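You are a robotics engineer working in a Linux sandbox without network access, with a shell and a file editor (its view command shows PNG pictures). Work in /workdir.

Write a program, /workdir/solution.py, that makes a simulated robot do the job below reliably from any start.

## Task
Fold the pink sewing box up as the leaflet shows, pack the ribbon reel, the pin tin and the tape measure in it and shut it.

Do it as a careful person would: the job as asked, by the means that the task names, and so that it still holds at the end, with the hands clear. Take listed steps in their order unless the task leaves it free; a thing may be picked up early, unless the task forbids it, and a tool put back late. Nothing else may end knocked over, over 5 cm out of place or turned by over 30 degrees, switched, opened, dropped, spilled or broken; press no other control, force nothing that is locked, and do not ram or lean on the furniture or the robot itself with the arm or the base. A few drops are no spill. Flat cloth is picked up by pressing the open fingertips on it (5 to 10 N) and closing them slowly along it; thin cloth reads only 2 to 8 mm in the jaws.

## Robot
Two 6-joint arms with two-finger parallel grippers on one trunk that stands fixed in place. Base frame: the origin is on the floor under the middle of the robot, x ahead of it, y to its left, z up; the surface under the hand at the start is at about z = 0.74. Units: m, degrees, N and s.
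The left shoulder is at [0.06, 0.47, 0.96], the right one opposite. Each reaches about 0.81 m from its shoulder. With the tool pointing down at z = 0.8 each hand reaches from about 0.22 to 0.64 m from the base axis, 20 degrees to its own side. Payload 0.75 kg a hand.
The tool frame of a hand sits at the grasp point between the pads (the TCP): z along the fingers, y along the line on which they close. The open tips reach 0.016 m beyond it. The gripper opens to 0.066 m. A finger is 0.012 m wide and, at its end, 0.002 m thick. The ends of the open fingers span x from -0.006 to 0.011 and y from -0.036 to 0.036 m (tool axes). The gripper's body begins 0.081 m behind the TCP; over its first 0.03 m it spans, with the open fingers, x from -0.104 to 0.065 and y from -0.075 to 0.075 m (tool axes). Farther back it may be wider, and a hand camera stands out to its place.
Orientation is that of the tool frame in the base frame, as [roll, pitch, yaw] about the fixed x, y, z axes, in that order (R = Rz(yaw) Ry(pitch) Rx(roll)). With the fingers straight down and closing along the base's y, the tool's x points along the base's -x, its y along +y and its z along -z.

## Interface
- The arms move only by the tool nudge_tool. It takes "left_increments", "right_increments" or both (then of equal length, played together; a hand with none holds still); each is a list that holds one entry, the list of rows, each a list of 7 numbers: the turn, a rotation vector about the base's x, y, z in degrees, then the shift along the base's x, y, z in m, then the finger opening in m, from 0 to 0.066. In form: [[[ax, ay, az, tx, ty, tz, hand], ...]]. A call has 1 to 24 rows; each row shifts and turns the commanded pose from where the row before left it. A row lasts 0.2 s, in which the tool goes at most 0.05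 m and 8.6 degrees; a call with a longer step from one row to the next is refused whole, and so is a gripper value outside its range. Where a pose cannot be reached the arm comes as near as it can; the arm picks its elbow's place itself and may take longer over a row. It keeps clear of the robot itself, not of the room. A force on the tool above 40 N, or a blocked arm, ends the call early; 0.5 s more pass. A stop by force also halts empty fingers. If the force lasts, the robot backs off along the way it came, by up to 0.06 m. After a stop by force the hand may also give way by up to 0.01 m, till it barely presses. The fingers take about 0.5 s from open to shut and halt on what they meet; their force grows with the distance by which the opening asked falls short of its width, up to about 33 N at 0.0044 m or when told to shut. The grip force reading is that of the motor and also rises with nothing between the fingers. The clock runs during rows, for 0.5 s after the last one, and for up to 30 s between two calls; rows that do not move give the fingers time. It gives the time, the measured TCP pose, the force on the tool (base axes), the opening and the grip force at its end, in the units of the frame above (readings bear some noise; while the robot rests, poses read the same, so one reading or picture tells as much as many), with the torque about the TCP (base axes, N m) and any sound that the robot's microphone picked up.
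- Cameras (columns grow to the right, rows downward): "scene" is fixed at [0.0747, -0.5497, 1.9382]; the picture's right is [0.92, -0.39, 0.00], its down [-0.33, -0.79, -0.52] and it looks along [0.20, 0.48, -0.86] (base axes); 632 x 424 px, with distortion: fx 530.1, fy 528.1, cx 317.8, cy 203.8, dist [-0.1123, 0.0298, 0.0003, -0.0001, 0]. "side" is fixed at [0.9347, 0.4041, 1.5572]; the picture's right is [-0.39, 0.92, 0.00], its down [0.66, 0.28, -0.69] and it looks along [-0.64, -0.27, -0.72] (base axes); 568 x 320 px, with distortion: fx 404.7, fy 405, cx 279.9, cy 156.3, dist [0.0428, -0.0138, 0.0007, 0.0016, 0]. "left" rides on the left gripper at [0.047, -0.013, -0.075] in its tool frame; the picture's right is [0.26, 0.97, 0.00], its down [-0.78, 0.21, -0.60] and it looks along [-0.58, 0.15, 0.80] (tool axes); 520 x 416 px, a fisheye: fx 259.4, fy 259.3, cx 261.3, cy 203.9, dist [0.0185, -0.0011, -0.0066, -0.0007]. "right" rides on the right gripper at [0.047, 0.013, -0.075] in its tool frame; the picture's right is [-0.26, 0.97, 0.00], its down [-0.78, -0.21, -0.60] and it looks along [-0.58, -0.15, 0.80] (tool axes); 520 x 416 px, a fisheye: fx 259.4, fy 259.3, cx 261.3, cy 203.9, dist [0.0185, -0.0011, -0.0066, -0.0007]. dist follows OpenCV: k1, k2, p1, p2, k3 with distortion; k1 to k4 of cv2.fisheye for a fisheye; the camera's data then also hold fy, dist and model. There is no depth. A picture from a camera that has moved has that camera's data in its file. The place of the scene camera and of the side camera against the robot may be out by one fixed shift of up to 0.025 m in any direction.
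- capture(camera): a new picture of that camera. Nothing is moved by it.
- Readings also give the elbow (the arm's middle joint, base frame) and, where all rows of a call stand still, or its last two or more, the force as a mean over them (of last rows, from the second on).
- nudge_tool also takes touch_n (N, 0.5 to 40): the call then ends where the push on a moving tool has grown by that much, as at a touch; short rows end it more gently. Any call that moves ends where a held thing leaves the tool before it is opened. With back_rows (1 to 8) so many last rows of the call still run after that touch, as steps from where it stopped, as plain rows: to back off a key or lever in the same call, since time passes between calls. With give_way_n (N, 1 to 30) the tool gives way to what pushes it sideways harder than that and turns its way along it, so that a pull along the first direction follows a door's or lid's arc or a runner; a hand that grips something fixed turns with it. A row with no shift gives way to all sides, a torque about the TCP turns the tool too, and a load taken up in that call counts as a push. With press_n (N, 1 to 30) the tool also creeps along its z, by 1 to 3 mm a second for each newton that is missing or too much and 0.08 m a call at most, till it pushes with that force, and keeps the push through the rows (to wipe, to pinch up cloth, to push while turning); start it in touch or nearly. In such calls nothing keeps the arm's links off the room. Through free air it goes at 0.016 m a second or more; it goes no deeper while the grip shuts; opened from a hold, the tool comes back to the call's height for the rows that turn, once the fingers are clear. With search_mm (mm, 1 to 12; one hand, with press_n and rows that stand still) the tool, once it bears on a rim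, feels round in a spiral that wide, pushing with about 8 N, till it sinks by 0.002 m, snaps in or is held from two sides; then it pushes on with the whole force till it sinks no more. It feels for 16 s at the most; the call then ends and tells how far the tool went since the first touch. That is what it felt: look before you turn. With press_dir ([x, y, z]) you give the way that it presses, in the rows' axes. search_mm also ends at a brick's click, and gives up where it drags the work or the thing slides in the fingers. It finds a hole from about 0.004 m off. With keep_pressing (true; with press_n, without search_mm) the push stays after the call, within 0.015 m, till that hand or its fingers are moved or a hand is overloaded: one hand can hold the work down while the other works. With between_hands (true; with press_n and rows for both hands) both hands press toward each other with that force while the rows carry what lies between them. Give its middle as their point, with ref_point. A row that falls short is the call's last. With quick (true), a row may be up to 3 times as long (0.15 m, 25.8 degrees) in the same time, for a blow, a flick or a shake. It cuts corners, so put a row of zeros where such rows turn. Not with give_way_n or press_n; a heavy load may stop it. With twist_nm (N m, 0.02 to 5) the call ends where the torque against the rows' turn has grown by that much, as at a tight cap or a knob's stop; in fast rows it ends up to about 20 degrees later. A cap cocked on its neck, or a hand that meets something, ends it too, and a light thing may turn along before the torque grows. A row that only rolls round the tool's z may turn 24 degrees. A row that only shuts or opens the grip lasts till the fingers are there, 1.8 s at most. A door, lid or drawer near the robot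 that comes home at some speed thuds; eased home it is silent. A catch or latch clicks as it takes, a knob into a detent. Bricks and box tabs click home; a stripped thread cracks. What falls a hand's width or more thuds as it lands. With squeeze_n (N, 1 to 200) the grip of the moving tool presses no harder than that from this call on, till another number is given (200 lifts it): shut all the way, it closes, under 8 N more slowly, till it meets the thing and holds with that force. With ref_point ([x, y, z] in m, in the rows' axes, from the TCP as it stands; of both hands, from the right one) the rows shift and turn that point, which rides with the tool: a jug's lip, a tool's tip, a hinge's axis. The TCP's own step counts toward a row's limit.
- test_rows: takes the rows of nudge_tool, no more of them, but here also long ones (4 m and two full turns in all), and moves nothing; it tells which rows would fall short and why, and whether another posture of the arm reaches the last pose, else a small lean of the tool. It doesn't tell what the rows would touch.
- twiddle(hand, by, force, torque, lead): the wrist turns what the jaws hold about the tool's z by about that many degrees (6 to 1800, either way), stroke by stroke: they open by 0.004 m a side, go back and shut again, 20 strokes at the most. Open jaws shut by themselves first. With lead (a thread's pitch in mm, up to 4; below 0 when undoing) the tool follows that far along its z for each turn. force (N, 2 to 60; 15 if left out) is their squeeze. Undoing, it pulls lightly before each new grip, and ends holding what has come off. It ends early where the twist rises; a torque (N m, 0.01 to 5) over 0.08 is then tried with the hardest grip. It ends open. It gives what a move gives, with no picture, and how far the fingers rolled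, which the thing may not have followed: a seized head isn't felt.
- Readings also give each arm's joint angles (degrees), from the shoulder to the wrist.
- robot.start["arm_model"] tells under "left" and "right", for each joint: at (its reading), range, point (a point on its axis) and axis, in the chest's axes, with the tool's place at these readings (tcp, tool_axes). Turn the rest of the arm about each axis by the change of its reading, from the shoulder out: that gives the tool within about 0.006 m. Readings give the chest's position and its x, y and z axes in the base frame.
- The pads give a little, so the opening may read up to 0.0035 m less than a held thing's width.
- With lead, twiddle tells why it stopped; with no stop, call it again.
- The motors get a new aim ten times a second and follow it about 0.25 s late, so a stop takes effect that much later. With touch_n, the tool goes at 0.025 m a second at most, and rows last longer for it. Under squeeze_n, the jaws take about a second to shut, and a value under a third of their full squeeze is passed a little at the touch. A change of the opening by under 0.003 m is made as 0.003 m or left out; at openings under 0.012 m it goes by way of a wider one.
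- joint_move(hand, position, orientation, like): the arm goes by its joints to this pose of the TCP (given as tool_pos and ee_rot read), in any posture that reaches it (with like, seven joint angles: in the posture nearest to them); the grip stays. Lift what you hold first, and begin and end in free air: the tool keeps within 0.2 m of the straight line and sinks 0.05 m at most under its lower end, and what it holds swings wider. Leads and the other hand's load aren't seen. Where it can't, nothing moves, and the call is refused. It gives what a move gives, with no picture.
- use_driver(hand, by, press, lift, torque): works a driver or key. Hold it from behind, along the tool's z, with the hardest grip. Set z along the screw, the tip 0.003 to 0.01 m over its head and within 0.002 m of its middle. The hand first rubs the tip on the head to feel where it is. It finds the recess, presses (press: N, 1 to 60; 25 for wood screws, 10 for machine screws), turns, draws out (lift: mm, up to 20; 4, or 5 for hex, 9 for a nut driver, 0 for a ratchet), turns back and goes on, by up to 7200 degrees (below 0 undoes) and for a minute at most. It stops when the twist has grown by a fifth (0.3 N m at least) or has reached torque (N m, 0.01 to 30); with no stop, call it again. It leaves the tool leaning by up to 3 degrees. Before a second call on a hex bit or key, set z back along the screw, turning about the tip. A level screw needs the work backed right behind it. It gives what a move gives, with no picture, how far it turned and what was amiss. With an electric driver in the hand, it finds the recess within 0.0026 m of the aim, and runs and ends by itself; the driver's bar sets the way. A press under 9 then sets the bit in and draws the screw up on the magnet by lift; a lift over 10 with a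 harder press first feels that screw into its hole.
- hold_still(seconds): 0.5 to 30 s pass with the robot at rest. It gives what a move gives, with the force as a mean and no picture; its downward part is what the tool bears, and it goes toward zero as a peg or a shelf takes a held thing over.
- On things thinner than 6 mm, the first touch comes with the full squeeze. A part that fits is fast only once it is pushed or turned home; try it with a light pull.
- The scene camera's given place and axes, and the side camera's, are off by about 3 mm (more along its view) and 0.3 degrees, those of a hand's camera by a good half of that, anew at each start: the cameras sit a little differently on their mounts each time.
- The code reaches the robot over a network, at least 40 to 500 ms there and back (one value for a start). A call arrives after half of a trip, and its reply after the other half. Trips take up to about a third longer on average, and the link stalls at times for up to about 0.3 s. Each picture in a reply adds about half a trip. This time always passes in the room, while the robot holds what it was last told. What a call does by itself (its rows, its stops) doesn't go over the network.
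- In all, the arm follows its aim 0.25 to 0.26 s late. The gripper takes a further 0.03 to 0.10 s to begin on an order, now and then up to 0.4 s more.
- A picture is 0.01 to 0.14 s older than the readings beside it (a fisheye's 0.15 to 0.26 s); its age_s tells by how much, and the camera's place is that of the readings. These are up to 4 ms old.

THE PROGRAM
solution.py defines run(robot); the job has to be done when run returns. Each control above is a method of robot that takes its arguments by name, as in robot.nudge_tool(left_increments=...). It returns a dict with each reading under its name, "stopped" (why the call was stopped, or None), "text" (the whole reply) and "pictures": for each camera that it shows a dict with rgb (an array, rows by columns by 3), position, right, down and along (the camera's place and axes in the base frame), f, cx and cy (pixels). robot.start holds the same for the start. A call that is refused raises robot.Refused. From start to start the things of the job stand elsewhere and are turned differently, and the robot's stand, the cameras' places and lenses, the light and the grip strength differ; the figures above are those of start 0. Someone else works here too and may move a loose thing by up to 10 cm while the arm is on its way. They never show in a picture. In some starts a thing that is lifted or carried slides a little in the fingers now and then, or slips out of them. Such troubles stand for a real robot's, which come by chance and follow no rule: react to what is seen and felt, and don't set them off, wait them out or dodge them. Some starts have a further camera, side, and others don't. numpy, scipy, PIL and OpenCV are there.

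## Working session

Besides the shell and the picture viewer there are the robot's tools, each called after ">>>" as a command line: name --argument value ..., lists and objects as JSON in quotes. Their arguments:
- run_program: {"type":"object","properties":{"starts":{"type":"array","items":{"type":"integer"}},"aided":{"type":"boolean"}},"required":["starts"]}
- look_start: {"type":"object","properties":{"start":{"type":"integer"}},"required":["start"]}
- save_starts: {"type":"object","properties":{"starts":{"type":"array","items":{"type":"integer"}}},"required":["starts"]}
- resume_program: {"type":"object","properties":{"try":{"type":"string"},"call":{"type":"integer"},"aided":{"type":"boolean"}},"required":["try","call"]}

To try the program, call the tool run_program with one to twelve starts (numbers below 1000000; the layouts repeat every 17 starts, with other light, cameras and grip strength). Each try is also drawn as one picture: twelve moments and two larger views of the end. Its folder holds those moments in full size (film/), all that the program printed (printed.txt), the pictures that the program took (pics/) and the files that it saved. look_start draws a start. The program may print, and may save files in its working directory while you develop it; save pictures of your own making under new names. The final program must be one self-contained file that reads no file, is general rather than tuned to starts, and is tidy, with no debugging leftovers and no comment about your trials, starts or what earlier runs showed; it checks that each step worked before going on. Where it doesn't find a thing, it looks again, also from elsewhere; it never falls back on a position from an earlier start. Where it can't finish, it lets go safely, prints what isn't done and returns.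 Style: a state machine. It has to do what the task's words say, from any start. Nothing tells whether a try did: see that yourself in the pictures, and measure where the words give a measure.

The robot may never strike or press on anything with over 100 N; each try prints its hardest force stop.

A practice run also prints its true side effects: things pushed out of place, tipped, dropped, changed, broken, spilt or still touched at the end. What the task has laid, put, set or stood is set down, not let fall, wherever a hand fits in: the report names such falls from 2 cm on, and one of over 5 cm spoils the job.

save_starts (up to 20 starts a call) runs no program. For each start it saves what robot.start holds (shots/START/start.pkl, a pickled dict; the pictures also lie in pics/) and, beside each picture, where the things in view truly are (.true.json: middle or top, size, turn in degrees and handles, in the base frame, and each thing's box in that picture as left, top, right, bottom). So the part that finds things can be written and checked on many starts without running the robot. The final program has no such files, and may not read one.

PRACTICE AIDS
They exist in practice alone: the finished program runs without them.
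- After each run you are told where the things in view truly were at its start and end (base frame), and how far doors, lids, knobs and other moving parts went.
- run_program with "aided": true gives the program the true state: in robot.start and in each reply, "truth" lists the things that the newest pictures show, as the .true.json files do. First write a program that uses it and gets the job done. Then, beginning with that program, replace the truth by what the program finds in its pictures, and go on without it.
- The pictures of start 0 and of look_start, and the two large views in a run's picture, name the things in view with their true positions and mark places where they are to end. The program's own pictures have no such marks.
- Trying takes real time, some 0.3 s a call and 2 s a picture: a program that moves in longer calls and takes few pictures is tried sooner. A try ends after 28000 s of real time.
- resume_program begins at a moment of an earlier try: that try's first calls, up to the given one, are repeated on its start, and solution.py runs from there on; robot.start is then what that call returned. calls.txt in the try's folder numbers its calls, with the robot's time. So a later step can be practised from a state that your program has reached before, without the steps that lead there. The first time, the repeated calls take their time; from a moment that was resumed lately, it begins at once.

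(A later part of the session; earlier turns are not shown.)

View /workdir/v/a.png

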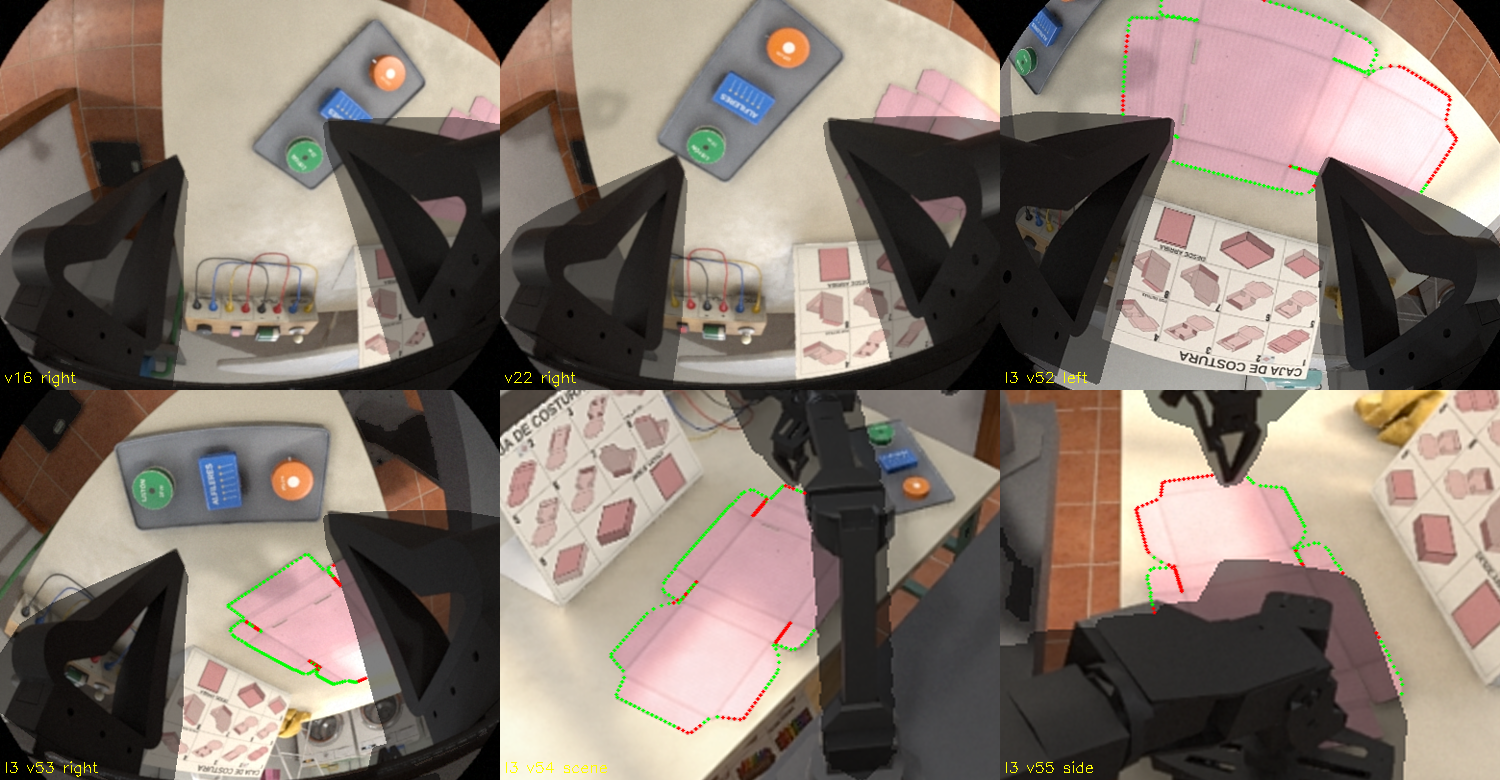

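```bash
cd /workdir && ls && wc -l src/*.py && cat src/a_base.py
```

```text
build.py
dev
ed.py
last.sh
lk.py
mk.sh
mockall.sh
o.sh
pics
runs
sheet.py
shots
solution.py
src
start0
v
zoom.py
  478 src/a_base.py
  355 src/b_sight.py
  252 src/c_bench.py
  713 src/d_job.py
 1798 total
"""Folds the flat pink sewing box, packs the three notions into it and shuts it.

Places on the box are given in its own frame, in mm: the origin lies on the table under the middle of
the base, u points away from the robot, v toward the lid and z up. All else is in the base frame, in m.
The place of a hand is that of its fingertips. Angles are in degrees, joint angles in radians.
"""
import re
from collections import Counter

import cv2
import numpy as np
from scipy.optimize import least_squares
from scipy.spatial import cKDTree
from scipy.spatial.transform import Rotation

TABLE = 0.74
HANDS = ('left', 'right')
OTHER = {'left': 'right', 'right': 'left'}
UP = np.array([0.0, 0.0, 1.0])
SLACK = np.zeros(3)
MM = 0.001


class Fault(Exception):
    """A step cannot go on."""


# ---------------------------------------------------------------- geometry

def sin(angle):
    return np.sin(np.radians(angle))


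def cos(angle):
    return np.cos(np.radians(angle))


def bearing(x, y):
    return np.degrees(np.arctan2(y, x))


def heading(angle):
    return np.array([cos(angle), sin(angle), 0.0])


def length(vector):
    return float(np.linalg.norm(vector))


def rotation(vector):
    return cv2.Rodrigues(np.asarray(vector, float))[0]


def rotation_vector(matrix):
    return Rotation.from_matrix(matrix).as_rotvec()


def about(axis, angle):
    return rotation(np.radians(angle) * np.asarray(axis, float))


# ---------------------------------------------------------------- the arms

MIRROR = {'left': -1.0, 'right': 1.0}
SHOULDER = {hand: np.array([0.06, -0.47 * MIRROR[hand], 0.96]) for hand in HANDS}
LINK, ELBOW_OFFSET, WRIST_TO_TCP, TCP_TO_TIPS = 0.3, 0.0596, 0.1998, 0.016
STIFFNESS = np.array([94.0, 265.0, 227.0, 60.0, 60.0, 40.0])
OPEN = 0.066


def chain(hand, q):
    """The TCP's place and attitude, the joints' axes, and a point on each axis."""
    side, shoulder = MIRROR[hand], SHOULDER[hand]
    turret = rotation([0, 0, side * q[0]])
    upper = turret @ rotation([0, q[1], 0])
    fore = upper @ rotation([0, q[2], 0])
    rolled = fore @ rotation([0, 0, side * q[3]])
    tool = rolled @ rotation([0, q[4], 0]) @ rotation([0, 0, side * q[5]])
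    elbow = shoulder + upper @ [ELBOW_OFFSET, 0, LINK]
    wrist = elbow + LINK * fore[:, 2]
    axes = np.array([side * UP, turret[:, 1], turret[:, 1], side * fore[:, 2], rolled[:, 1], side * tool[:, 2]])
    return wrist + WRIST_TO_TCP * tool[:, 2], tool, axes, np.array([shoulder, shoulder, elbow, wrist, wrist, wrist])


def joints_for(hand, tcp, tool):
    """Joint angles for a pose of the TCP; None where it is out of reach."""
    wrist = tcp - WRIST_TO_TCP * tool[:, 2] - SHOULDER[hand]
    upper, crook = np.hypot(ELBOW_OFFSET, LINK), np.arctan2(ELBOW_OFFSET, LINK)
    stretch = (wrist @ wrist - upper ** 2 - LINK ** 2) / (2 * upper * LINK)
    if stretch > 1:
        return None
    bend = np.arccos(max(stretch, -1))
    swing = np.arctan2(wrist[1], wrist[0])
    lift = np.arctan2(length(wrist[:2]), wrist[2]) - np.arctan2(LINK * np.sin(bend), upper + LINK * np.cos(bend))
    rest = (rotation([0, 0, swing]) @ rotation([0, lift + bend, 0])).T @ tool
    side = MIRROR[hand]
    return np.array([side * swing, lift - crook, bend + crook, side * np.arctan2(rest[1, 2], rest[0, 2]),
                     np.arccos(np.clip(rest[2, 2], -1, 1)), side * np.arctan2(rest[2, 1], -rest[2, 0])])


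def read_joints(reply, hand):
    """Joint angles of a reply, refined by its tool pose, which is given in finer steps."""
    coarse = np.radians(np.delete(reply[hand + '_joint angles'], 2))
    tool = Rotation.from_euler('xyz', reply[hand + '_ee_rot'], degrees=True).as_matrix()
    fine = joints_for(hand, np.array(reply[hand + '_tool_pos']), tool)
    return coarse if fine is None or np.abs(fine - coarse).max() > 0.01 else fine


def lead(hand, q, sense, force=SLACK):
    """How far the command must lie beyond q to make up for friction and sag and to push with force."""
    tcp, tool, axes, points = chain(hand, q)
    shoulder, elbow, wrist = points[1:4]
    masses = (((shoulder + elbow) / 2, 0.8, 1), ((elbow + wrist) / 2, 1.2, 2), (wrist + 0.08 * tool[:, 2], 1.0, 5))
    load = sum(-9.81 * kg * np.cross(axes, at - points)[:, 2] * (np.arange(6) <= last) for at, kg, last in masses)
    play = np.radians([0.12, 0.45 + 0.078 * abs(load[1]), 0.42, 0.16, 0.24, 0.18])
    sag = np.radians([0, -0.148, -0.08, -0.3, -0.25, 0]) * load
    return play * sense + sag + np.cross(axes, tcp - points) @ force / STIFFNESS


class Arm:
    """What one arm was told and where it is.

    A waypoint is a dict that may hold p and R (place and attitude), gap, force (the push to exert),
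    step (the most to go in a row), rows (the fewest to take), joints (go straight in joint space)
    and afresh (work against friction from where the arm is, not from where it was sent).
    """

    def __init__(self, hand, reply):
        self.hand = hand
        self.offset = np.zeros(6)
        self.sense = np.zeros(6)
        self.bias = (np.zeros(3), np.eye(3))
        self.force = SLACK
        self.q = read_joints(reply, hand)
        self.aim = self.q
        self.command = chain(hand, self.q)[:2]
        self.gap = float(np.clip(reply[hand + '_opening'], 0, OPEN))

    def pose(self, q=None):
        tcp, tool = chain(self.hand, (self.q if q is None else q) + self.offset)[:2]
        return tcp + TCP_TO_TIPS * tool[:, 2], tool

    def goal(self):
        return self.pose(self.aim)

    def error(self):
        return self.pose()[0] - self.goal()[0]

    def waypoint(self):
        place, tool = self.goal()
        return dict(p=place, R=tool, gap=self.gap)

    def solve(self, place, tool):
        q = joints_for(self.hand, place - TCP_TO_TIPS * tool[:, 2], tool)
        if q is None:
            raise Fault(f'a pose is out of reach of the {self.hand} arm')
        return q - self.offset

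    def learn_bias(self):
        """In free air, whatever lies between the command and the arm's place is a bias of the command."""
        tcp, tool = chain(self.hand, self.q + lead(self.hand, self.q, self.sense))[:2]
        self.bias = (self.command[0] - tcp, tool.T @ self.command[1])

    def plan(self, ways, step, turn):
        """Rows for nudge_tool, each with the state of the arm after it and the number of its waypoint."""
        (place, tool), force, gap = self.goal(), self.force, self.gap
        aim, sense, command = self.aim, self.sense, self.command
        resting = self.q if not force.any() or ways[0].get('afresh') else self.aim
        plan = []
        for index, way in enumerate(ways):
            place2, tool2 = way.get('p', place), way.get('R', tool)
            force2, gap2 = way.get('force', force), min(way.get('gap', gap), OPEN)
            if place2[2] - abs(tool2[2, 1]) * gap2 / 2 - abs(tool2[2, 0]) * 0.006 < TABLE - 0.008:
                raise Fault('a pose lies below the table top')
            spin, begin, end = rotation_vector(tool2 @ tool.T), aim, self.solve(place2, tool2)
            angle = np.degrees(max(length(spin), 0.6 * np.abs(end - begin).max()))
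            need = max(length(place2 - place) / way.get('step', step), angle / turn)
            count = max(way.get('rows', 1), int(np.ceil(need - 1e-6)))
            for part in np.arange(1, count + 1) / count:
                if way.get('joints'):
                    aim = begin + part * (end - begin)
                else:
                    aim = self.solve(place + part * (place2 - place), rotation(part * spin) @ tool)
                moving = np.abs(aim - resting) > np.radians(0.04)
                sense, resting = np.where(moving, np.sign(aim - resting), sense), np.where(moving, aim, resting)
                tcp, axes = chain(self.hand, aim + lead(self.hand, aim, sense, force + part * (force2 - force)))[:2]
                before, command = command, (tcp + self.bias[0], axes @ self.bias[1])
                change = np.r_[np.degrees(rotation_vector(command[1] @ before[1].T)), command[0] - before[0]]
                pieces = int(max(length(change[:3]) / 8.5, length(change[3:]) / 0.049)) + 1
                row = (change / pieces).tolist() + [float(np.clip(gap + part * (gap2 - gap), 0, OPEN))]
                plan += [(row, (aim, sense, force + part * (force2 - force), command), index)] * pieces
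            place, tool, force, gap = place2, tool2, force2, gap2
        return plan


class Rig:
    """Moves both arms through waypoints."""

    def __init__(self, robot):
        self.robot, self.reply = robot, robot.start
        self.arms = {hand: Arm(hand, robot.start) for hand in HANDS}
        self.clicks = 0

    def opening(self, hand):
        return self.reply[hand + '_opening']

    def wait(self, seconds):
        self.note(self.robot.hold_still(seconds=seconds))

    def note(self, reply):
        self.reply = reply
        self.clicks += reply['text'].count('click')
        for hand, arm in self.arms.items():
            arm.q = read_joints(reply, hand)

    def move(self, ways, step=0.025, turn=6, still=0, laden=False, **options):
        """Plays the waypoints of one or both hands, then so many rows that stand still."""
        plans = {hand: self.arms[hand].plan(ways[hand], step, turn) for hand in ways}
        count = max(len(plan) for plan in plans.values()) + still
        for plan in plans.values():
            plan += [([0.0] * 6 + plan[-1][0][6:], *plan[-1][1:])] * (count - len(plan))
        for first in range(0, count, 24):
            parts = {hand: plan[first:first + 24] for hand, plan in plans.items()}
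            rows = {hand + '_increments': [[entry[0] for entry in part]] for hand, part in parts.items()}
            try:
                self.note(self.robot.nudge_tool(**rows, **options))
            except self.robot.Refused as refusal:
                raise Fault(f'a move was refused: {refusal}') from refusal
            for hand, part in parts.items():
                arm = self.arms[hand]
                arm.gap, (arm.aim, arm.sense, arm.force, arm.command) = part[-1][0][6], part[-1][1]
            stopped = self.reply['stopped']
            if not stopped:
                continue
            for hand, arm in self.arms.items():
                arm.command = chain(hand, arm.q)[:2]
                if hand in plans:
                    arm.aim, arm.gap = arm.q, float(np.clip(self.opening(hand), 0, OPEN))
            # Card that springs off the fingers is reported as a lost load; the move then simply goes on.
            row = re.search(r'stopped in row (\d+)', self.reply['text'])
            if laden or 'left the tool' not in self.reply['text'] or not row:
                raise Fault(stopped)
            row = min(first + int(row[1]), count) - 1
            rest = {hand: ways[hand][plans[hand][row][2]:] if hand in ways else [{}] for hand in HANDS}
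            self.move(rest, step, turn, still, **options)
            return

    def go(self, ways, **options):
        """A move through free air that ends by taking out what error is left."""
        self.move(ways, still=1, **options)
        for _ in range(2):
            errors = {hand: length(self.arms[hand].error()) for hand in ways}
            if max(errors.values()) > 0.025:
                raise Fault('an arm did not get where it was sent')
            for hand in ways:
                self.arms[hand].learn_bias()
            if max(errors.values()) <= 0.0012:
                return
            self.move({hand: [{}] for hand in ways if errors[hand] > 0.0012}, still=1, **options)


# ---------------------------------------------------------------- the box

def mirrored(half):
    return half + [(-u, v) for u, v in half[::-1]]


# name: parent, a point on its crease, the way it leaves the crease, its outline on the flat blank
PANELS = {
    'base': (None, (0, 0), (0, 0), mirrored([(91.5, -96.5), (91.5, 96.5)])),
    'front': ('base', (0, -96.5), (0, -1), mirrored([(93, -145.7), (93, -96.5)])),
    'top': ('front', (0, -145.7), (0, -1), mirrored([(89.5, -152.4), (89.5, -145.7)])),
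    'inner': ('top', (0, -152.4), (0, -1), mirrored([(86.8, -200.5), (89.3, -152.4)])),
    'back': ('base', (0, 96.5), (0, 1), mirrored([(93, 96.5), (93, 146.2)])),
    'lid': ('back', (0, 146.2), (0, 1), mirrored([(86, 146.2), (86, 329)])),
    'flap': ('lid', (0, 329), (0, 1), mirrored([(81, 329), (70, 370.5)])),
}
PAIRS = {
    'side': ('base', (91.5, 0), (1, 0), [(91.5, -93.2), (141, -93.2), (141, 93.2), (91.5, 93.2)]),
    'front ear': ('side', (0, -93.2), (0, -1),
                  [(95, -152.6), (129.5, -152.6), (139.4, -133), (139.4, -93.2), (95, -93.2)]),
    'back ear': ('side', (0, 93.2), (0, 1), [(94, 93.2), (139, 93.2), (139, 130), (129, 150), (94, 150)]),
    'wing': ('lid', (86, 0), (1, 0),
             [(86, 150), (90, 151), (104, 160), (113, 170), (121, 183), (126.5, 197), (126.5, 307), (86, 323.5)]),
}
FAR, NEAR = 1, -1
PANELS.update({
    (name, k): ((parent, k) if parent in PAIRS else parent, (k * at[0], at[1]), (k * way[0], way[1]),
                [(k * u, v) for u, v in outline[::k]])
    for k in (FAR, NEAR) for name, (parent, at, way, outline) in PAIRS.items()})
CARD = 3.0


def both(name):
    return [(name, FAR), (name, NEAR)]


FRONT = ['front', 'top', 'inner']
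LID = ['back', 'lid', 'flap'] + both('wing')


def lineage(name):
    """The creases that move a panel."""
    return [] if name == 'base' else [name] + lineage(PANELS[name][0])


def filled(outline, spacing=7):
    corners = np.array(outline, np.float32)
    ticks = [np.linspace(a, b, int((b - a) / spacing) + 2) for a, b in zip(corners.min(0), corners.max(0))]
    return np.array([(u, v, CARD / 2) for u in ticks[0] for v in ticks[1]
                     if cv2.pointPolygonTest(corners, (float(u), float(v)), True) > -1])


SURFACE = {name: filled(panel[3]) for name, panel in PANELS.items()}


class Box:
    """Where the box lies (x, y, yaw) and how far each crease is folded."""

    def __init__(self, place, angles=None):
        self.place = np.array(place, float)
        self.angles = {**dict.fromkeys(PANELS, 0.0), **(angles or {})}
        self.origin, self.axes = np.array([*self.place[:2], TABLE]), about(UP, self.place[2])

    def folded(self, angles):
        return Box(self.place, {**self.angles, **angles})

    def moved(self, place):
        return Box(place, self.angles)

    def at(self, u, v, z):
        return self.origin + self.axes @ [u, v, z] * MM

    def local(self, point):
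        return (point - self.origin) @ self.axes / MM

    def frame(self, name):
        """Origin and axes that take the flat blank's coordinates to where this panel is."""
        parent, at, way, _ = PANELS[name]
        if parent is None:
            return self.origin, self.axes
        origin, axes = self.frame(parent)
        fold, pivot = about([way[1], -way[0], 0], self.angles[name]), np.array([*at, CARD / 2]) * MM
        return origin + axes @ (pivot - fold @ pivot), axes @ fold

    def on(self, name, u, v, z=CARD / 2):
        origin, axes = self.frame(name)
        return origin + axes @ [u, v, z] * MM

    def cloud(self, skip=()):
        frames = {name: self.frame(name) for name in PANELS if name not in skip}
        return np.vstack([origin + SURFACE[name] @ axes.T * MM for name, (origin, axes) in frames.items()])

    def toward(self, hand):
        """Azimuth of that hand's shoulder."""
        return bearing(*self.local(SHOULDER[hand])[:2])

    def leaning(self, tilt, azimuth, roll=0):
        """Attitude of a hand whose wrist leans toward the azimuth; with no roll its camera is on that side."""
        return self.axes @ about(UP, azimuth) @ about([0, 1, 0], tilt) @ about(UP, roll) @ np.diag([1.0, -1, -1])

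    def pinch(self, name, u, v, azimuth, flip, back=0, **more):
        """Waypoint with the fingers on both faces of a panel, pointing along the azimuth on the blank."""
        ahead, closing = heading(azimuth), flip * UP
        tool = self.frame(name)[1] @ np.column_stack([np.cross(closing, ahead), closing, ahead])
        return dict(p=self.on(name, u, v) - back * MM * tool[:, 2], R=tool, **more)


# ---------------------------------------------------------------- room for the hands

def cage(*spans):
    """Points along the edges of a block."""
    grid = np.stack(np.meshgrid(*[np.linspace(a, b, max(2, int((b - a) / 14) + 1)) for a, b in spans]), -1)
    grid = grid.reshape(-1, 3)
    return grid[sum(np.isin(grid[:, axis], span) for axis, span in enumerate(spans)) > 1]


# The gripper in mm: along the tool's x, along its y, and back from the fingertips.
BODY = np.vstack([cage((-35, 30), (-76, 76), (88, 125)), cage((-112, -35), (-24, 24), (112, 160)),
                  cage((30, 65), (-25, 25), (85, 125)), cage((-32, 32), (-32, 32), (125, 250))])
FINGER = np.array([(x * (6 + 21 * min(z / 57, 1)), y * (2 + 24 * min(z / 57, 1)), z)
                   for z in range(0, 90, 12) for x in (-1, 0, 1) for y in (0, 1)])
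STAND_EDGE, STAND_TOP = 0.175, 0.833


def hand_cloud(way):
    finger = FINGER + [0, way['gap'] / 2 / MM, 0]
    return way['p'] + np.vstack([BODY, finger, finger * [1, -1, 1]]) * [MM, MM, -MM] @ way['R'].T


def tip_at(point, tool, y=0, x=0, **more):
    """Waypoint that puts the spot (x, y), in mm across the fingertips, on the point."""
    return dict(p=point - tool @ [x, y, 0] * MM, R=tool, **more)


def shifted(way, shift, **more):
    return dict(way, p=way['p'] + shift, **more)


def raised(way, height, **more):
    return shifted(way, max(0, height - way['p'][2]) * UP, **more)


class Room:
    """Tells by how much (in mm, or as if) a pose of one hand keeps off things and off its arm's limits."""

    def __init__(self, arm, things, other_hand, leaflet):
        self.arm, self.leaflet = arm, leaflet
        self.things = cKDTree(np.reshape(things, (-1, 3)))
        self.other = cKDTree(np.reshape([hand_cloud(way) for way in other_hand], (-1, 3)))

    def ahead(self, cloud):
        return (self.leaflet + sin(15) * (cloud[:, 2] - TABLE) - cloud[:, 0]) / MM

    def shyness(self, way):
        """A cost for coming near the leaflet, which may stand askew."""
        cloud = hand_cloud(way)
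        return 3 - (self.ahead(cloud) - 300 * np.clip(0.06 - cloud[:, 1], 0, 0.17)).min() / 20

    def margins(self, way):
        hand, place, tool = self.arm.hand, way['p'], way['R']
        q = joints_for(hand, place - TCP_TO_TIPS * tool[:, 2], tool)
        if q is None:
            return {'reach': -99}
        shoulder, elbow, wrist = chain(hand, q)[3][1:4]
        q, cloud = np.degrees(q - self.arm.offset), hand_cloud(way)

        def distance(tree, points):
            return tree.query(points, distance_upper_bound=0.07)[0].min() / MM

        return {'reach': 572 - length(wrist - shoulder) / MM, 'shoulder': 4 * (65 - q[1]), 'elbow': 3 * (167 - q[2]),
                'straight': 2 * (q[4] - 12), 'wrist': 2 * (122 - q[4]), 'roll': 170 - max(abs(q[3]), abs(q[5])),
                'table': (cloud[:len(BODY), 2].min() - TABLE) / MM - 4, 'leaflet': self.ahead(cloud).min(),
                'stand': np.maximum(cloud[:, 0] - STAND_EDGE, cloud[:, 2] - STAND_TOP).min() / MM,
                'hand': distance(self.other, cloud) - 14, 'things': distance(self.things, cloud) - 4,
                'forearm': distance(self.things, np.linspace(elbow, wrist, 10)) - 45}

    def choose(self, options, poses, enough=10):
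        """Of options (cost, *arguments), the arguments whose poses leave the most room for their cost."""
        best, room, chosen, known = -np.inf, -np.inf, None, {}
        for cost, *arguments in sorted(options, key=lambda option: option[0]):
            if enough - cost <= best:
                break
            least, shyness = enough, 0
            for way in poses(*arguments):
                key = (way['p'].tobytes(), way['R'].tobytes(), way['gap'])
                if key not in known:
                    known[key] = min(self.margins(way).values()), self.shyness(way)
                least, shyness = min(least, known[key][0]), max(shyness, known[key][1])
                if least - shyness - cost <= best or least < -4:
                    break
            else:
                best, room, chosen = least - shyness - cost, least, arguments
        if room < -4:
            raise Fault(f'the {self.arm.hand} hand has no room')
        return chosen

    def route(self, way, lowest):
        """Up, across at the least height that is clear, and down to the waypoint."""
        arm, here, routes = self.arm, self.arm.waypoint(), []
        gap = max(way['gap'], arm.gap)
        for height in np.arange(lowest, 1.09, 0.04):
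            ends = [raised(here, height, force=SLACK), raised(way, height, joints=True)]
            limits = [self.margins(end) for end in ends]
            if min(margins['reach'] for margins in limits) < -25:
                continue
            least = min(15, *[margins[key] + 5 for margins in limits for key in ('roll', 'elbow', 'wrist')])
            for q in np.linspace(*[arm.solve(end['p'], end['R']) for end in ends], 9)[1:-1]:
                margins = self.margins(dict(zip('pR', arm.pose(q)), gap=gap))
                least = min(least, *[margins[key] for key in ('table', 'leaflet', 'stand', 'hand', 'things', 'forearm')])
            routes.append((least, ends + [way]))
            if least >= 15:
                break
        if not routes:
            raise Fault(f'the {arm.hand} hand finds no way')
        return max(routes, key=lambda route: route[0])[1]
```

```bash
cd /workdir && cat src/b_sight.py
```

```text
# ---------------------------------------------------------------- pictures

TABLE_TINT = np.array([0.07, -0.14])
WORKPLACE = np.mgrid[0.26:0.6:0.006, -0.36:0.6:0.006, TABLE:1].reshape(3, 1, -1).transpose(1, 2, 0)


def sample(image, pixels):
    return cv2.remap(image, pixels.astype(np.float32), None, cv2.INTER_LINEAR)


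class View:
    """A picture, its camera's pose, and how far that pose may be out (m, rad)."""

    def __init__(self, picture, pose=None, doubt=(0.015, 0.006)):
        self.lens, self.doubt = picture, np.repeat(doubt, 3)
        self.origin, self.axes = pose or self.stated_pose(picture)
        colour = cv2.GaussianBlur(np.asarray(picture['rgb'], np.float32), (0, 0), 0.7) + 3
        tint, table = np.log(colour[..., ::2] / colour[..., 1:2]), TABLE_TINT
        self.light = colour.max(2)
        pixels = self.project(WORKPLACE)
        bright = sample(tint, pixels)[np.abs(sample(self.light, pixels) - 170) < 80]
        for reach in (0.16, 0.1, 0.07):
            table = np.median([table, *bright[np.linalg.norm(bright - table, axis=1) < reach]], axis=0)
        # Colours are logarithms of ratios to green, with the table top as white.
        self.red, self.blue = (tint[..., k] - np.float32(table[k]) for k in (0, 1))
        self.pink = self.red + self.blue
        self.clear = (cv2.dilate(self.light, np.ones((5, 5))) > 40).astype(np.float32)

    @staticmethod
    def stated_pose(picture):
        left, _, right = np.linalg.svd(np.column_stack([picture[key] for key in ('right', 'down', 'along')]))
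        return np.array(picture['position'], float), left @ right

    def project(self, points, error=np.zeros(6)):
        lens, k = self.lens, self.lens['dist']
        x, y, z = np.moveaxis((points - self.origin - error[:3]) @ rotation(error[3:]) @ self.axes, -1, 0)
        radius = np.hypot(x, y) + 1e-12
        angle = np.arctan2(radius, z)
        if lens['model'] == 'fisheye':
            scale = angle * np.polyval([*k[3::-1], 1], np.minimum(angle, 1.3) ** 2) / radius
            x, y = x * scale, y * scale
        else:
            scale = np.tan(np.minimum(angle, 1.3)) / radius
            x, y = x * scale, y * scale
            square = np.minimum(x * x + y * y, 1.2)
            scale = np.polyval([k[4], k[1], k[0], 1], square)
            x, y = (x * scale + 2 * k[2] * x * y + k[3] * (square + 2 * x * x),
                    y * scale + 2 * k[3] * x * y + k[2] * (square + 2 * y * y))
        return np.stack([lens['cx'] + lens['f'] * x, lens['cy'] + lens['fy'] * y], -1)

    def hide(self, arm, own):
        """Marks what an arm covers; of the arm that bears the camera, only the fingers are in view."""
        place, tool = arm.pose()
        body, *fingers = np.split(hand_cloud(dict(p=place, R=tool, gap=arm.gap)), [len(BODY), -len(FINGER)])
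        parts = [finger[k:k + 12] for finger in fingers for k in range(0, len(FINGER) - 6, 6)]
        if not own:
            shoulder, elbow, wrist = chain(arm.hand, arm.q + arm.offset)[3][1:4]
            joints = np.vstack([np.linspace(shoulder, elbow, 10), np.linspace(elbow, wrist, 10)])
            parts += [body] + [joint + cage(*[(-26, 26)] * 3) * MM for joint in joints]
        for part in parts:
            if ((part - self.origin) @ self.axes[:, 2]).mean() > 0:
                hull = cv2.convexHull(self.project(part).astype(np.int32))
                cv2.fillConvexPoly(self.clear, hull, 0)
                cv2.polylines(self.clear, [hull], True, 0, 5)

    def from_above(self, image, middle, reach, cell, height):
        """The image laid on a square of the level plane, zero where it is hidden; rows go along y."""
        ticks = np.arange(-round(reach / cell), round(reach / cell) + 1) * cell
        x, y = np.meshgrid(middle[0] + ticks, middle[1] + ticks)
        return sample(np.float32(image) * self.clear, self.project(np.stack([x, y, np.full_like(x, height)], -1)))

    def card(self):
        return np.where((self.pink > 0.22) & (self.blue > 0) & (self.red > 0), 1.0, -1.0) * (self.light > 50)

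    def reel(self):
        return np.clip((-self.pink - 0.25) / 0.12, -1, 1) - 2 * (self.red > -0.08) * (self.pink < -0.25)

    def tin(self):
        return np.clip((np.minimum(self.blue - self.red, 2 * self.blue) - 0.55) / 0.15, -1, 1)

    def tape(self):
        return np.clip((np.minimum(self.red - self.blue, 2 * self.red) - 0.2) / 0.15, -1, 1)

    def tray(self):
        grey = np.clip((self.blue - self.red - 0.14) / 0.06, -1, 1)
        return np.maximum.reduce([grey, self.reel(), self.tape()])


def find_shape(score, outline, middle, cell, yaws, margin):
    """Where an outline (mm) best covers a map's positive cells: (share of a full match, x, y, yaw)."""
    outline, ring = np.array(outline) * MM / cell, int(margin * MM / cell)
    half, best = int(np.linalg.norm(outline, axis=1).max()) + ring + 2, (-np.inf,)
    for yaw in yaws:
        shape = np.zeros((2 * half + 1,) * 2, np.uint8)
        cv2.fillPoly(shape, [np.int32(np.round(16 * (outline @ about(UP, yaw)[:2, :2].T + half)))], 1, shift=4)
        kernel = np.float32(2.0 * shape - cv2.dilate(shape, cv2.getStructuringElement(2, (2 * ring + 1,) * 2)))
        match = cv2.filter2D(np.float32(score), -1, kernel, borderType=cv2.BORDER_CONSTANT) / np.abs(kernel).sum()
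        spot = (np.array(cv2.minMaxLoc(match)[3]) - len(score) // 2) * cell + middle[:2]
        best = max(best, (float(match.max()), *spot, yaw))
    return best


def disc(radius):
    return [radius * heading(angle)[:2] for angle in range(0, 360, 15)]


# name: its colour, its outline, the turns in which it looks different, the height at which it is seen
THINGS = {'ribbon reel': (View.reel, disc(26), [0], 0.018),
          'pin tin': (View.tin, mirrored([(34, -22), (34, 22)]), range(0, 180, 4), 0.018),
          'tape measure': (View.tape, disc(25), [0], 0.018),
          'tray': (View.tray, mirrored([(65, -130), (65, 130)]), range(0, 180, 3), 0.007)}
NOTIONS = {'ribbon reel': 0.052, 'pin tin': 0.044, 'tape measure': 0.05}  # their widths in the jaws
TRAY_FLOOR, TRAY_RIM, NOTION_HEIGHT = 0.004, 0.009, 0.019


def find_thing(name, views, middle, reach):
    """Its (x, y, yaw) by the first of the views that shows it well, else by the best; None if none shows it."""
    colour, outline, yaws, height = THINGS[name]
    size, best = np.linalg.norm(outline, axis=1).max() * MM, (0.45,)
    for view in views:
        image, found = colour(view), (0, *middle[:2])
        for span, cell in ((reach + size + 0.02, max(0.004, size / 20)), (size + 0.03, max(0.001, size / 60))):
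            score = view.from_above(image, found[1:3], span, cell, TABLE + height)
            found = find_shape(score, outline, np.array(found[1:3]), cell, yaws, max(12, 170 * size))
        best = max(best, found)
        if best[0] > 0.62:
            break
    return np.array(best[1:]) if best[1:] else None


def footprint(name, place, height=TABLE):
    return filled(THINGS[name][1]) * [MM, MM, 0] @ about(UP, place[2]).T + [*place[:2], height]


def find_box(views, box, reach, swing):
    """A coarse search round the box's place for where it covers the pink: (share of a full match, box)."""
    middles = np.array([box.on(name, *SURFACE[name].mean(0)) for name in PANELS])
    solid = box.local(box.cloud()[::12]) * MM
    grid = np.mgrid[-0.2:0.2:0.02, -0.26:0.43:0.02, 0:1].reshape(3, -1).T
    apart = cKDTree(solid[:, :2]).query(grid[:, :2])[0] - (middles[:, 2].max() - TABLE) / 2
    points = np.vstack([solid, grid[(apart > 0.015) & (apart < 0.05)]])
    signs = np.where(np.arange(len(points)) < len(solid), 1, -1)
    maps, place = [np.float32(view.card()) * view.clear for view in views], box.place
    for cell, notch in ((0.03, 10), (0.008, 2.5), (0.003, 1)):
        ticks = np.arange(-round(reach / cell), round(reach / cell) + 1) * cell
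        spots = np.array([(place[0] + x, place[1] + y, TABLE) for x in ticks for y in ticks])
        best = (-np.inf,)
        for yaw in place[2] + np.arange(-round(swing / notch), round(swing / notch) + 1) * notch:
            world = spots[:, None] + points @ about(UP, yaw).T
            votes = np.clip(sum(sample(image, view.project(world)) for image, view in zip(maps, views)), -1, 1)
            match = votes @ signs / len(signs)
            best = max(best, (match.max(), *spots[match.argmax(), :2], yaw))
        place, reach, swing = best[1:], cell, notch
    return best[0], box.moved(place)


def rims(name, spacing=8):
    """Points along a panel's outline, each as (point, outward normal, the crease that it lies on or None)."""
    corners, found = np.array([(*corner, CARD / 2) for corner in PANELS[name][3]]), []
    creases = [other for other, panel in PANELS.items() if name in (other, panel[0]) and panel[0]]
    for a, b in zip(corners, np.roll(corners, -1, 0)):
        span = length(b - a)
        crease = [c for c in creases if all(abs((end[:2] - PANELS[c][1]) @ PANELS[c][2]) < 1 for end in (a, b))]
        for s in np.linspace(4, span - 4, int(span / spacing)):
            found.append((a + s * (b - a) / span, np.cross(b - a, UP) / span, crease[0] if crease else None))
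    return found


class Outline:
    """The panels' edges, and the fit of the box to the edges in pictures."""

    def __init__(self):
        table = [(name, *rim) for name in PANELS for rim in rims(name)]
        self.points, self.normals = (np.array([row[k] for row in table]) for k in (1, 2))
        self.creases = [row[3] for row in table]
        self.of = {name: np.array([row[0] == name for row in table]) for name in PANELS}
        self.moved_by = {name: np.array([name in lineage(row[0]) for row in table]) for name in PANELS}
        self.bounds = {name: np.unique(np.c_[self.normals, -(self.points * self.normals).sum(1)][own].round(2), axis=0)
                       for name, own in self.of.items()}

    def seen_from(self, box, eye):
        """The edges' points and normals, which of them the eye sees, and which have card behind them."""
        frames = {name: box.frame(name) for name in PANELS}
        points, normals, faces = (np.zeros_like(self.points) for _ in range(3))
        for name, (origin, axes) in frames.items():
            own = self.of[name]
            faces[own] = axes[:, 2] * np.sign((eye - origin) @ axes[:, 2])
            points[own] = origin + (self.points[own] @ axes.T + CARD / 2 * faces[own]) * MM
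            normals[own] = self.normals[own] @ axes.T
        along = np.cross(normals, faces)
        outward = np.cross(points - eye, along)
        outward /= np.linalg.norm(outward, axis=1)[:, None]
        outward *= np.sign((outward * normals).sum(1))[:, None]
        seen = np.array([crease is None or abs(box.angles[crease]) > 30 for crease in self.creases])
        backed = np.zeros_like(seen)
        for name, (origin, axes) in frames.items():
            start = (eye - origin) @ axes / MM
            rays = (np.stack([points - 0.002 * outward, points + 0.005 * outward]) - eye) @ axes / MM
            depth = (CARD / 2 - start[2]) / (rays[..., 2] + 1e-9)
            hits = start + depth[..., None] * rays
            inside = ((hits @ self.bounds[name][:, :3].T + self.bounds[name][:, 3]).max(-1) < 1.5) & (depth > 0)
            seen &= ~(inside[0] & (depth[0] < 1) & ~self.of[name])
            backed |= inside[1] & ~self.of[name]
        return points, along, outward, seen, backed

    def levers(self, box, points, free):
        """How each point moves with the box's x, y and yaw and with each free crease."""
        moves = [np.broadcast_to(axis, points.shape) for axis in np.eye(3)[:2]]
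        moves.append(np.radians(np.cross(UP, points - box.origin)))
        for name in free:
            _, at, way, _ = PANELS[name]
            axis = box.frame(name)[1] @ [way[1], -way[0], 0]
            moves.append(np.radians(np.cross(axis, points - box.on(name, *at))) * self.moved_by[name][:, None])
        return np.stack(moves, 1)

    def match(self, box, free, view, error, spread):
        """For the edges in view: their numbers, how their pixels move with the unknowns, and their misses."""
        points, along, outward, seen, backed = self.seen_from(box, view.origin + error[:3])
        pixels = view.project(points, error)
        seen = np.flatnonzero(seen & (sample(view.clear, pixels[None])[0] > 0.5))
        if len(seen) == 0:
            return seen, np.zeros((0, len(spread))), np.zeros(0)
        levers, points, pixels = self.levers(box, points, free)[seen], points[seen], pixels[seen]
        slope = np.stack([view.project(points + 1e-4 * axis, error) - pixels for axis in np.eye(3)], 2) / 1e-4
        across = np.einsum('nij,nj->ni', slope, along[seen])[:, ::-1] * [1, -1]
        across /= np.linalg.norm(across, axis=1)[:, None] + 1e-9
        across *= np.sign(np.einsum('ni,nij,nj->n', across, slope, outward[seen]))[:, None]
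        gain = np.einsum('ni,nij->nj', across, slope)
        jacobian = np.c_[np.einsum('nkj,nj->nk', levers, gain), -gain, np.cross(gain, points - view.origin)]
        window = np.minimum(np.sqrt(jacobian ** 2 @ spread ** 2 + 1.5), 25)[:, None]
        reach = int(2.5 * window.max()) + 4
        steps = np.arange(-2 * reach, 2 * reach + 1) / 2
        lines = pixels[:, None] + steps[:, None] * across[:, None]
        pink, light, clear = (sample(image, lines) for image in (view.pink, view.light, view.clear))
        inner, outer, steps = pink[:, :-10], pink[:, 10:], steps[5:-5]
        fade = pink[:, 3:-7] - pink[:, 7:-3]
        shade = np.abs(np.log((light[:, 3:-7] + 1) / (light[:, 7:-3] + 1)))
        edge = np.where(backed[seen, None], np.maximum(fade, 0.6 * shade * (np.abs(fade) < 0.1) * (outer > 0.2)),
                        fade * (outer < 0.2))
        edge *= (inner > 0.22) * (light[:, :-10] > 45) * clear[:, :-10] * clear[:, 10:]
        peak = (edge > 0.06) & (edge >= np.roll(edge, 1, 1)) & (edge >= np.roll(edge, -1, 1))
        merit = peak * np.minimum(edge, 0.2) * np.exp(-0.5 * (steps / window) ** 2)
        top, rows = merit.argmax(1), np.arange(len(seen))
        weight = np.maximum(edge - 0.6 * edge[rows, top][:, None], 0) * (np.abs(steps - steps[top][:, None]) < 2)
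        miss = weight @ steps / (weight.sum(1) + 1e-9)
        return seen, jacobian, np.where(merit[rows, top] > 0.005, miss, np.inf)

    def fit(self, views, guess, free, doubt):
        """Bends and moves the guess onto the pictures. free gives creases, and doubt the place, a leeway."""
        size = 3 + len(free)
        leeway = np.concatenate([doubt, list(free.values()), *[view.doubt for view in views]])
        change = np.zeros(len(leeway))
        for looseness in (1, 1, 0.7, 0.5, 0.35, 0.2, 0.1, 0.05, 0, 0):
            box = Box(guess.place + change[:3], guess.angles).folded(
                {name: guess.angles[name] + turn for name, turn in zip(free, change[3:])})
            normal, pull = np.diag(leeway ** -2.0), -change * leeway ** -2.0
            in_view, found = np.zeros((2, len(self.points)))
            for number, view in enumerate(views):
                own = np.r_[:size, size + 6 * number:size + 6 * number + 6]
                seen, jacobian, miss = self.match(box, free, view, change[own[size:]], looseness * leeway[own])
                in_view[seen] += 1
                found[seen] += np.abs(miss) < 2
                jacobian, miss = jacobian[np.isfinite(miss)], miss[np.isfinite(miss)]
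                scale = 1 + 0.3 * looseness ** 2 * jacobian ** 2 @ leeway[own] ** 2
                weighted = jacobian.T / (1 + miss ** 2 / scale) / 4
                normal[np.ix_(own, own)] += weighted @ jacobian
                pull[own] += weighted @ miss
            change += np.linalg.solve(normal, pull)
        return Fit(box, change[size:], normal[size:, size:], in_view, found, self.moved_by)


class Fit:
    """A fitted box, the cameras' errors with their weight, and how many edges were in view and were found."""

    def __init__(self, box, errors, weight, in_view, found, moved_by):
        self.box, self.errors, self.weight = box, errors, weight
        self.found, self.share = found.sum(), found.sum() / max(in_view.sum(), 1)
        self.merit = found.sum() - 0.3 * in_view.sum()
        self.support = {name: found[own].sum() / max(in_view[own].sum(), 8) for name, own in moved_by.items()}


class Cameras:
    """Takes views, and learns from views of the flat blank how joints and cameras differ from their readings."""

    PRIOR = np.array([*np.radians([0.4, 0.8, 0.8, 2, 2, 3]), *[0.0017] * 3, *[0.003] * 3])

    def __init__(self, rig):
        self.rig, self.outline = rig, Outline()
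        self.fixed = {name: None for name in rig.robot.start['pictures'] if name not in HANDS}
        self.errors = {hand: np.zeros(12) for hand in HANDS}
        self.mounts, self.sightings, self.discord = {}, [], 0

    def hand_pose(self, hand, q, error):
        tcp, tool = chain(hand, q + error[:6])[:2]
        return tcp + tool @ (self.mounts[hand][0] + error[6:9]), tool @ rotation(error[9:]) @ self.mounts[hand][1]

    def view(self, name):
        picture = self.rig.robot.capture(camera=name)['pictures'][name]
        if name in HANDS:
            q = self.rig.arms[name].q
            (tcp, tool), (origin, axes) = chain(name, q)[:2], View.stated_pose(picture)
            self.mounts[name] = (tool.T @ (origin - tcp), tool.T @ axes)
            view = View(picture, self.hand_pose(name, q, self.errors[name]), (0.002, 0.006))
        else:
            view = View(picture, self.fixed[name], (0.002, 0.0005)) if self.fixed[name] else View(picture)
        for hand, arm in self.rig.arms.items():
            view.hide(arm, hand == name)
        return view

    def locate(self, view, blank):
        """Where the camera is, judged by the blank alone, and how well that is known; None if it isn't."""
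        fit = self.outline.fit([view], blank, {}, (1e-6, 1e-6, 1e-4))
        if fit.found < 35 or fit.share < 0.4:
            return None
        return view.origin + fit.errors[:3], rotation(fit.errors[3:]) @ view.axes, fit.weight

    def sight(self, hand, blank):
        """Adds one view of the blank to the calibration of a hand. Gives the blank as it is now known."""
        view = self.view(hand)
        view.doubt = np.repeat((0.02, 0.06), 3)
        located = self.locate(view, blank)
        if not located:
            return blank
        scatter = np.linalg.inv(located[2]) + np.diag(np.repeat((0.0008, 0.002), 3) ** 2)
        self.sightings.append((hand, self.rig.arms[hand].q, blank.local(located[0]), blank.axes.T @ located[1],
                               np.linalg.cholesky(np.linalg.inv(scatter)).T))

        def misfit(values):
            errors, box = dict(zip(HANDS, values[:24].reshape(2, 12))), Box(values[24:])
            misses = [error / self.PRIOR for error in errors.values()]
            for name, q, origin, axes, weight in self.sightings:
                place, attitude = self.hand_pose(name, q, errors[name])
                misses.append(weight @ np.r_[(box.local(place) - origin) * MM @ box.axes.T,
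                                             rotation_vector(attitude @ (box.axes @ axes).T)])
            return np.concatenate(misses)

        values = least_squares(misfit, np.concatenate([*self.errors.values(), blank.place]),
                               x_scale=[0.01] * 26 + [1], loss='soft_l1', f_scale=3).x
        self.discord = np.abs(misfit(values)).max()
        self.errors = dict(zip(HANDS, values[:24].reshape(2, 12)))
        for name, arm in self.rig.arms.items():
            arm.offset = self.errors[name][:6]
        return Box(values[24:])

    def agree(self):
        counts = Counter(sighting[0] for sighting in self.sightings)
        return min(counts[hand] for hand in HANDS) >= 3 and self.discord < 12

    def settle_fixed(self, blank):
        for name in self.fixed:
            self.fixed[name] = None
            located = self.locate(self.view(name), blank)
            self.fixed[name] = located and located[:2]
```

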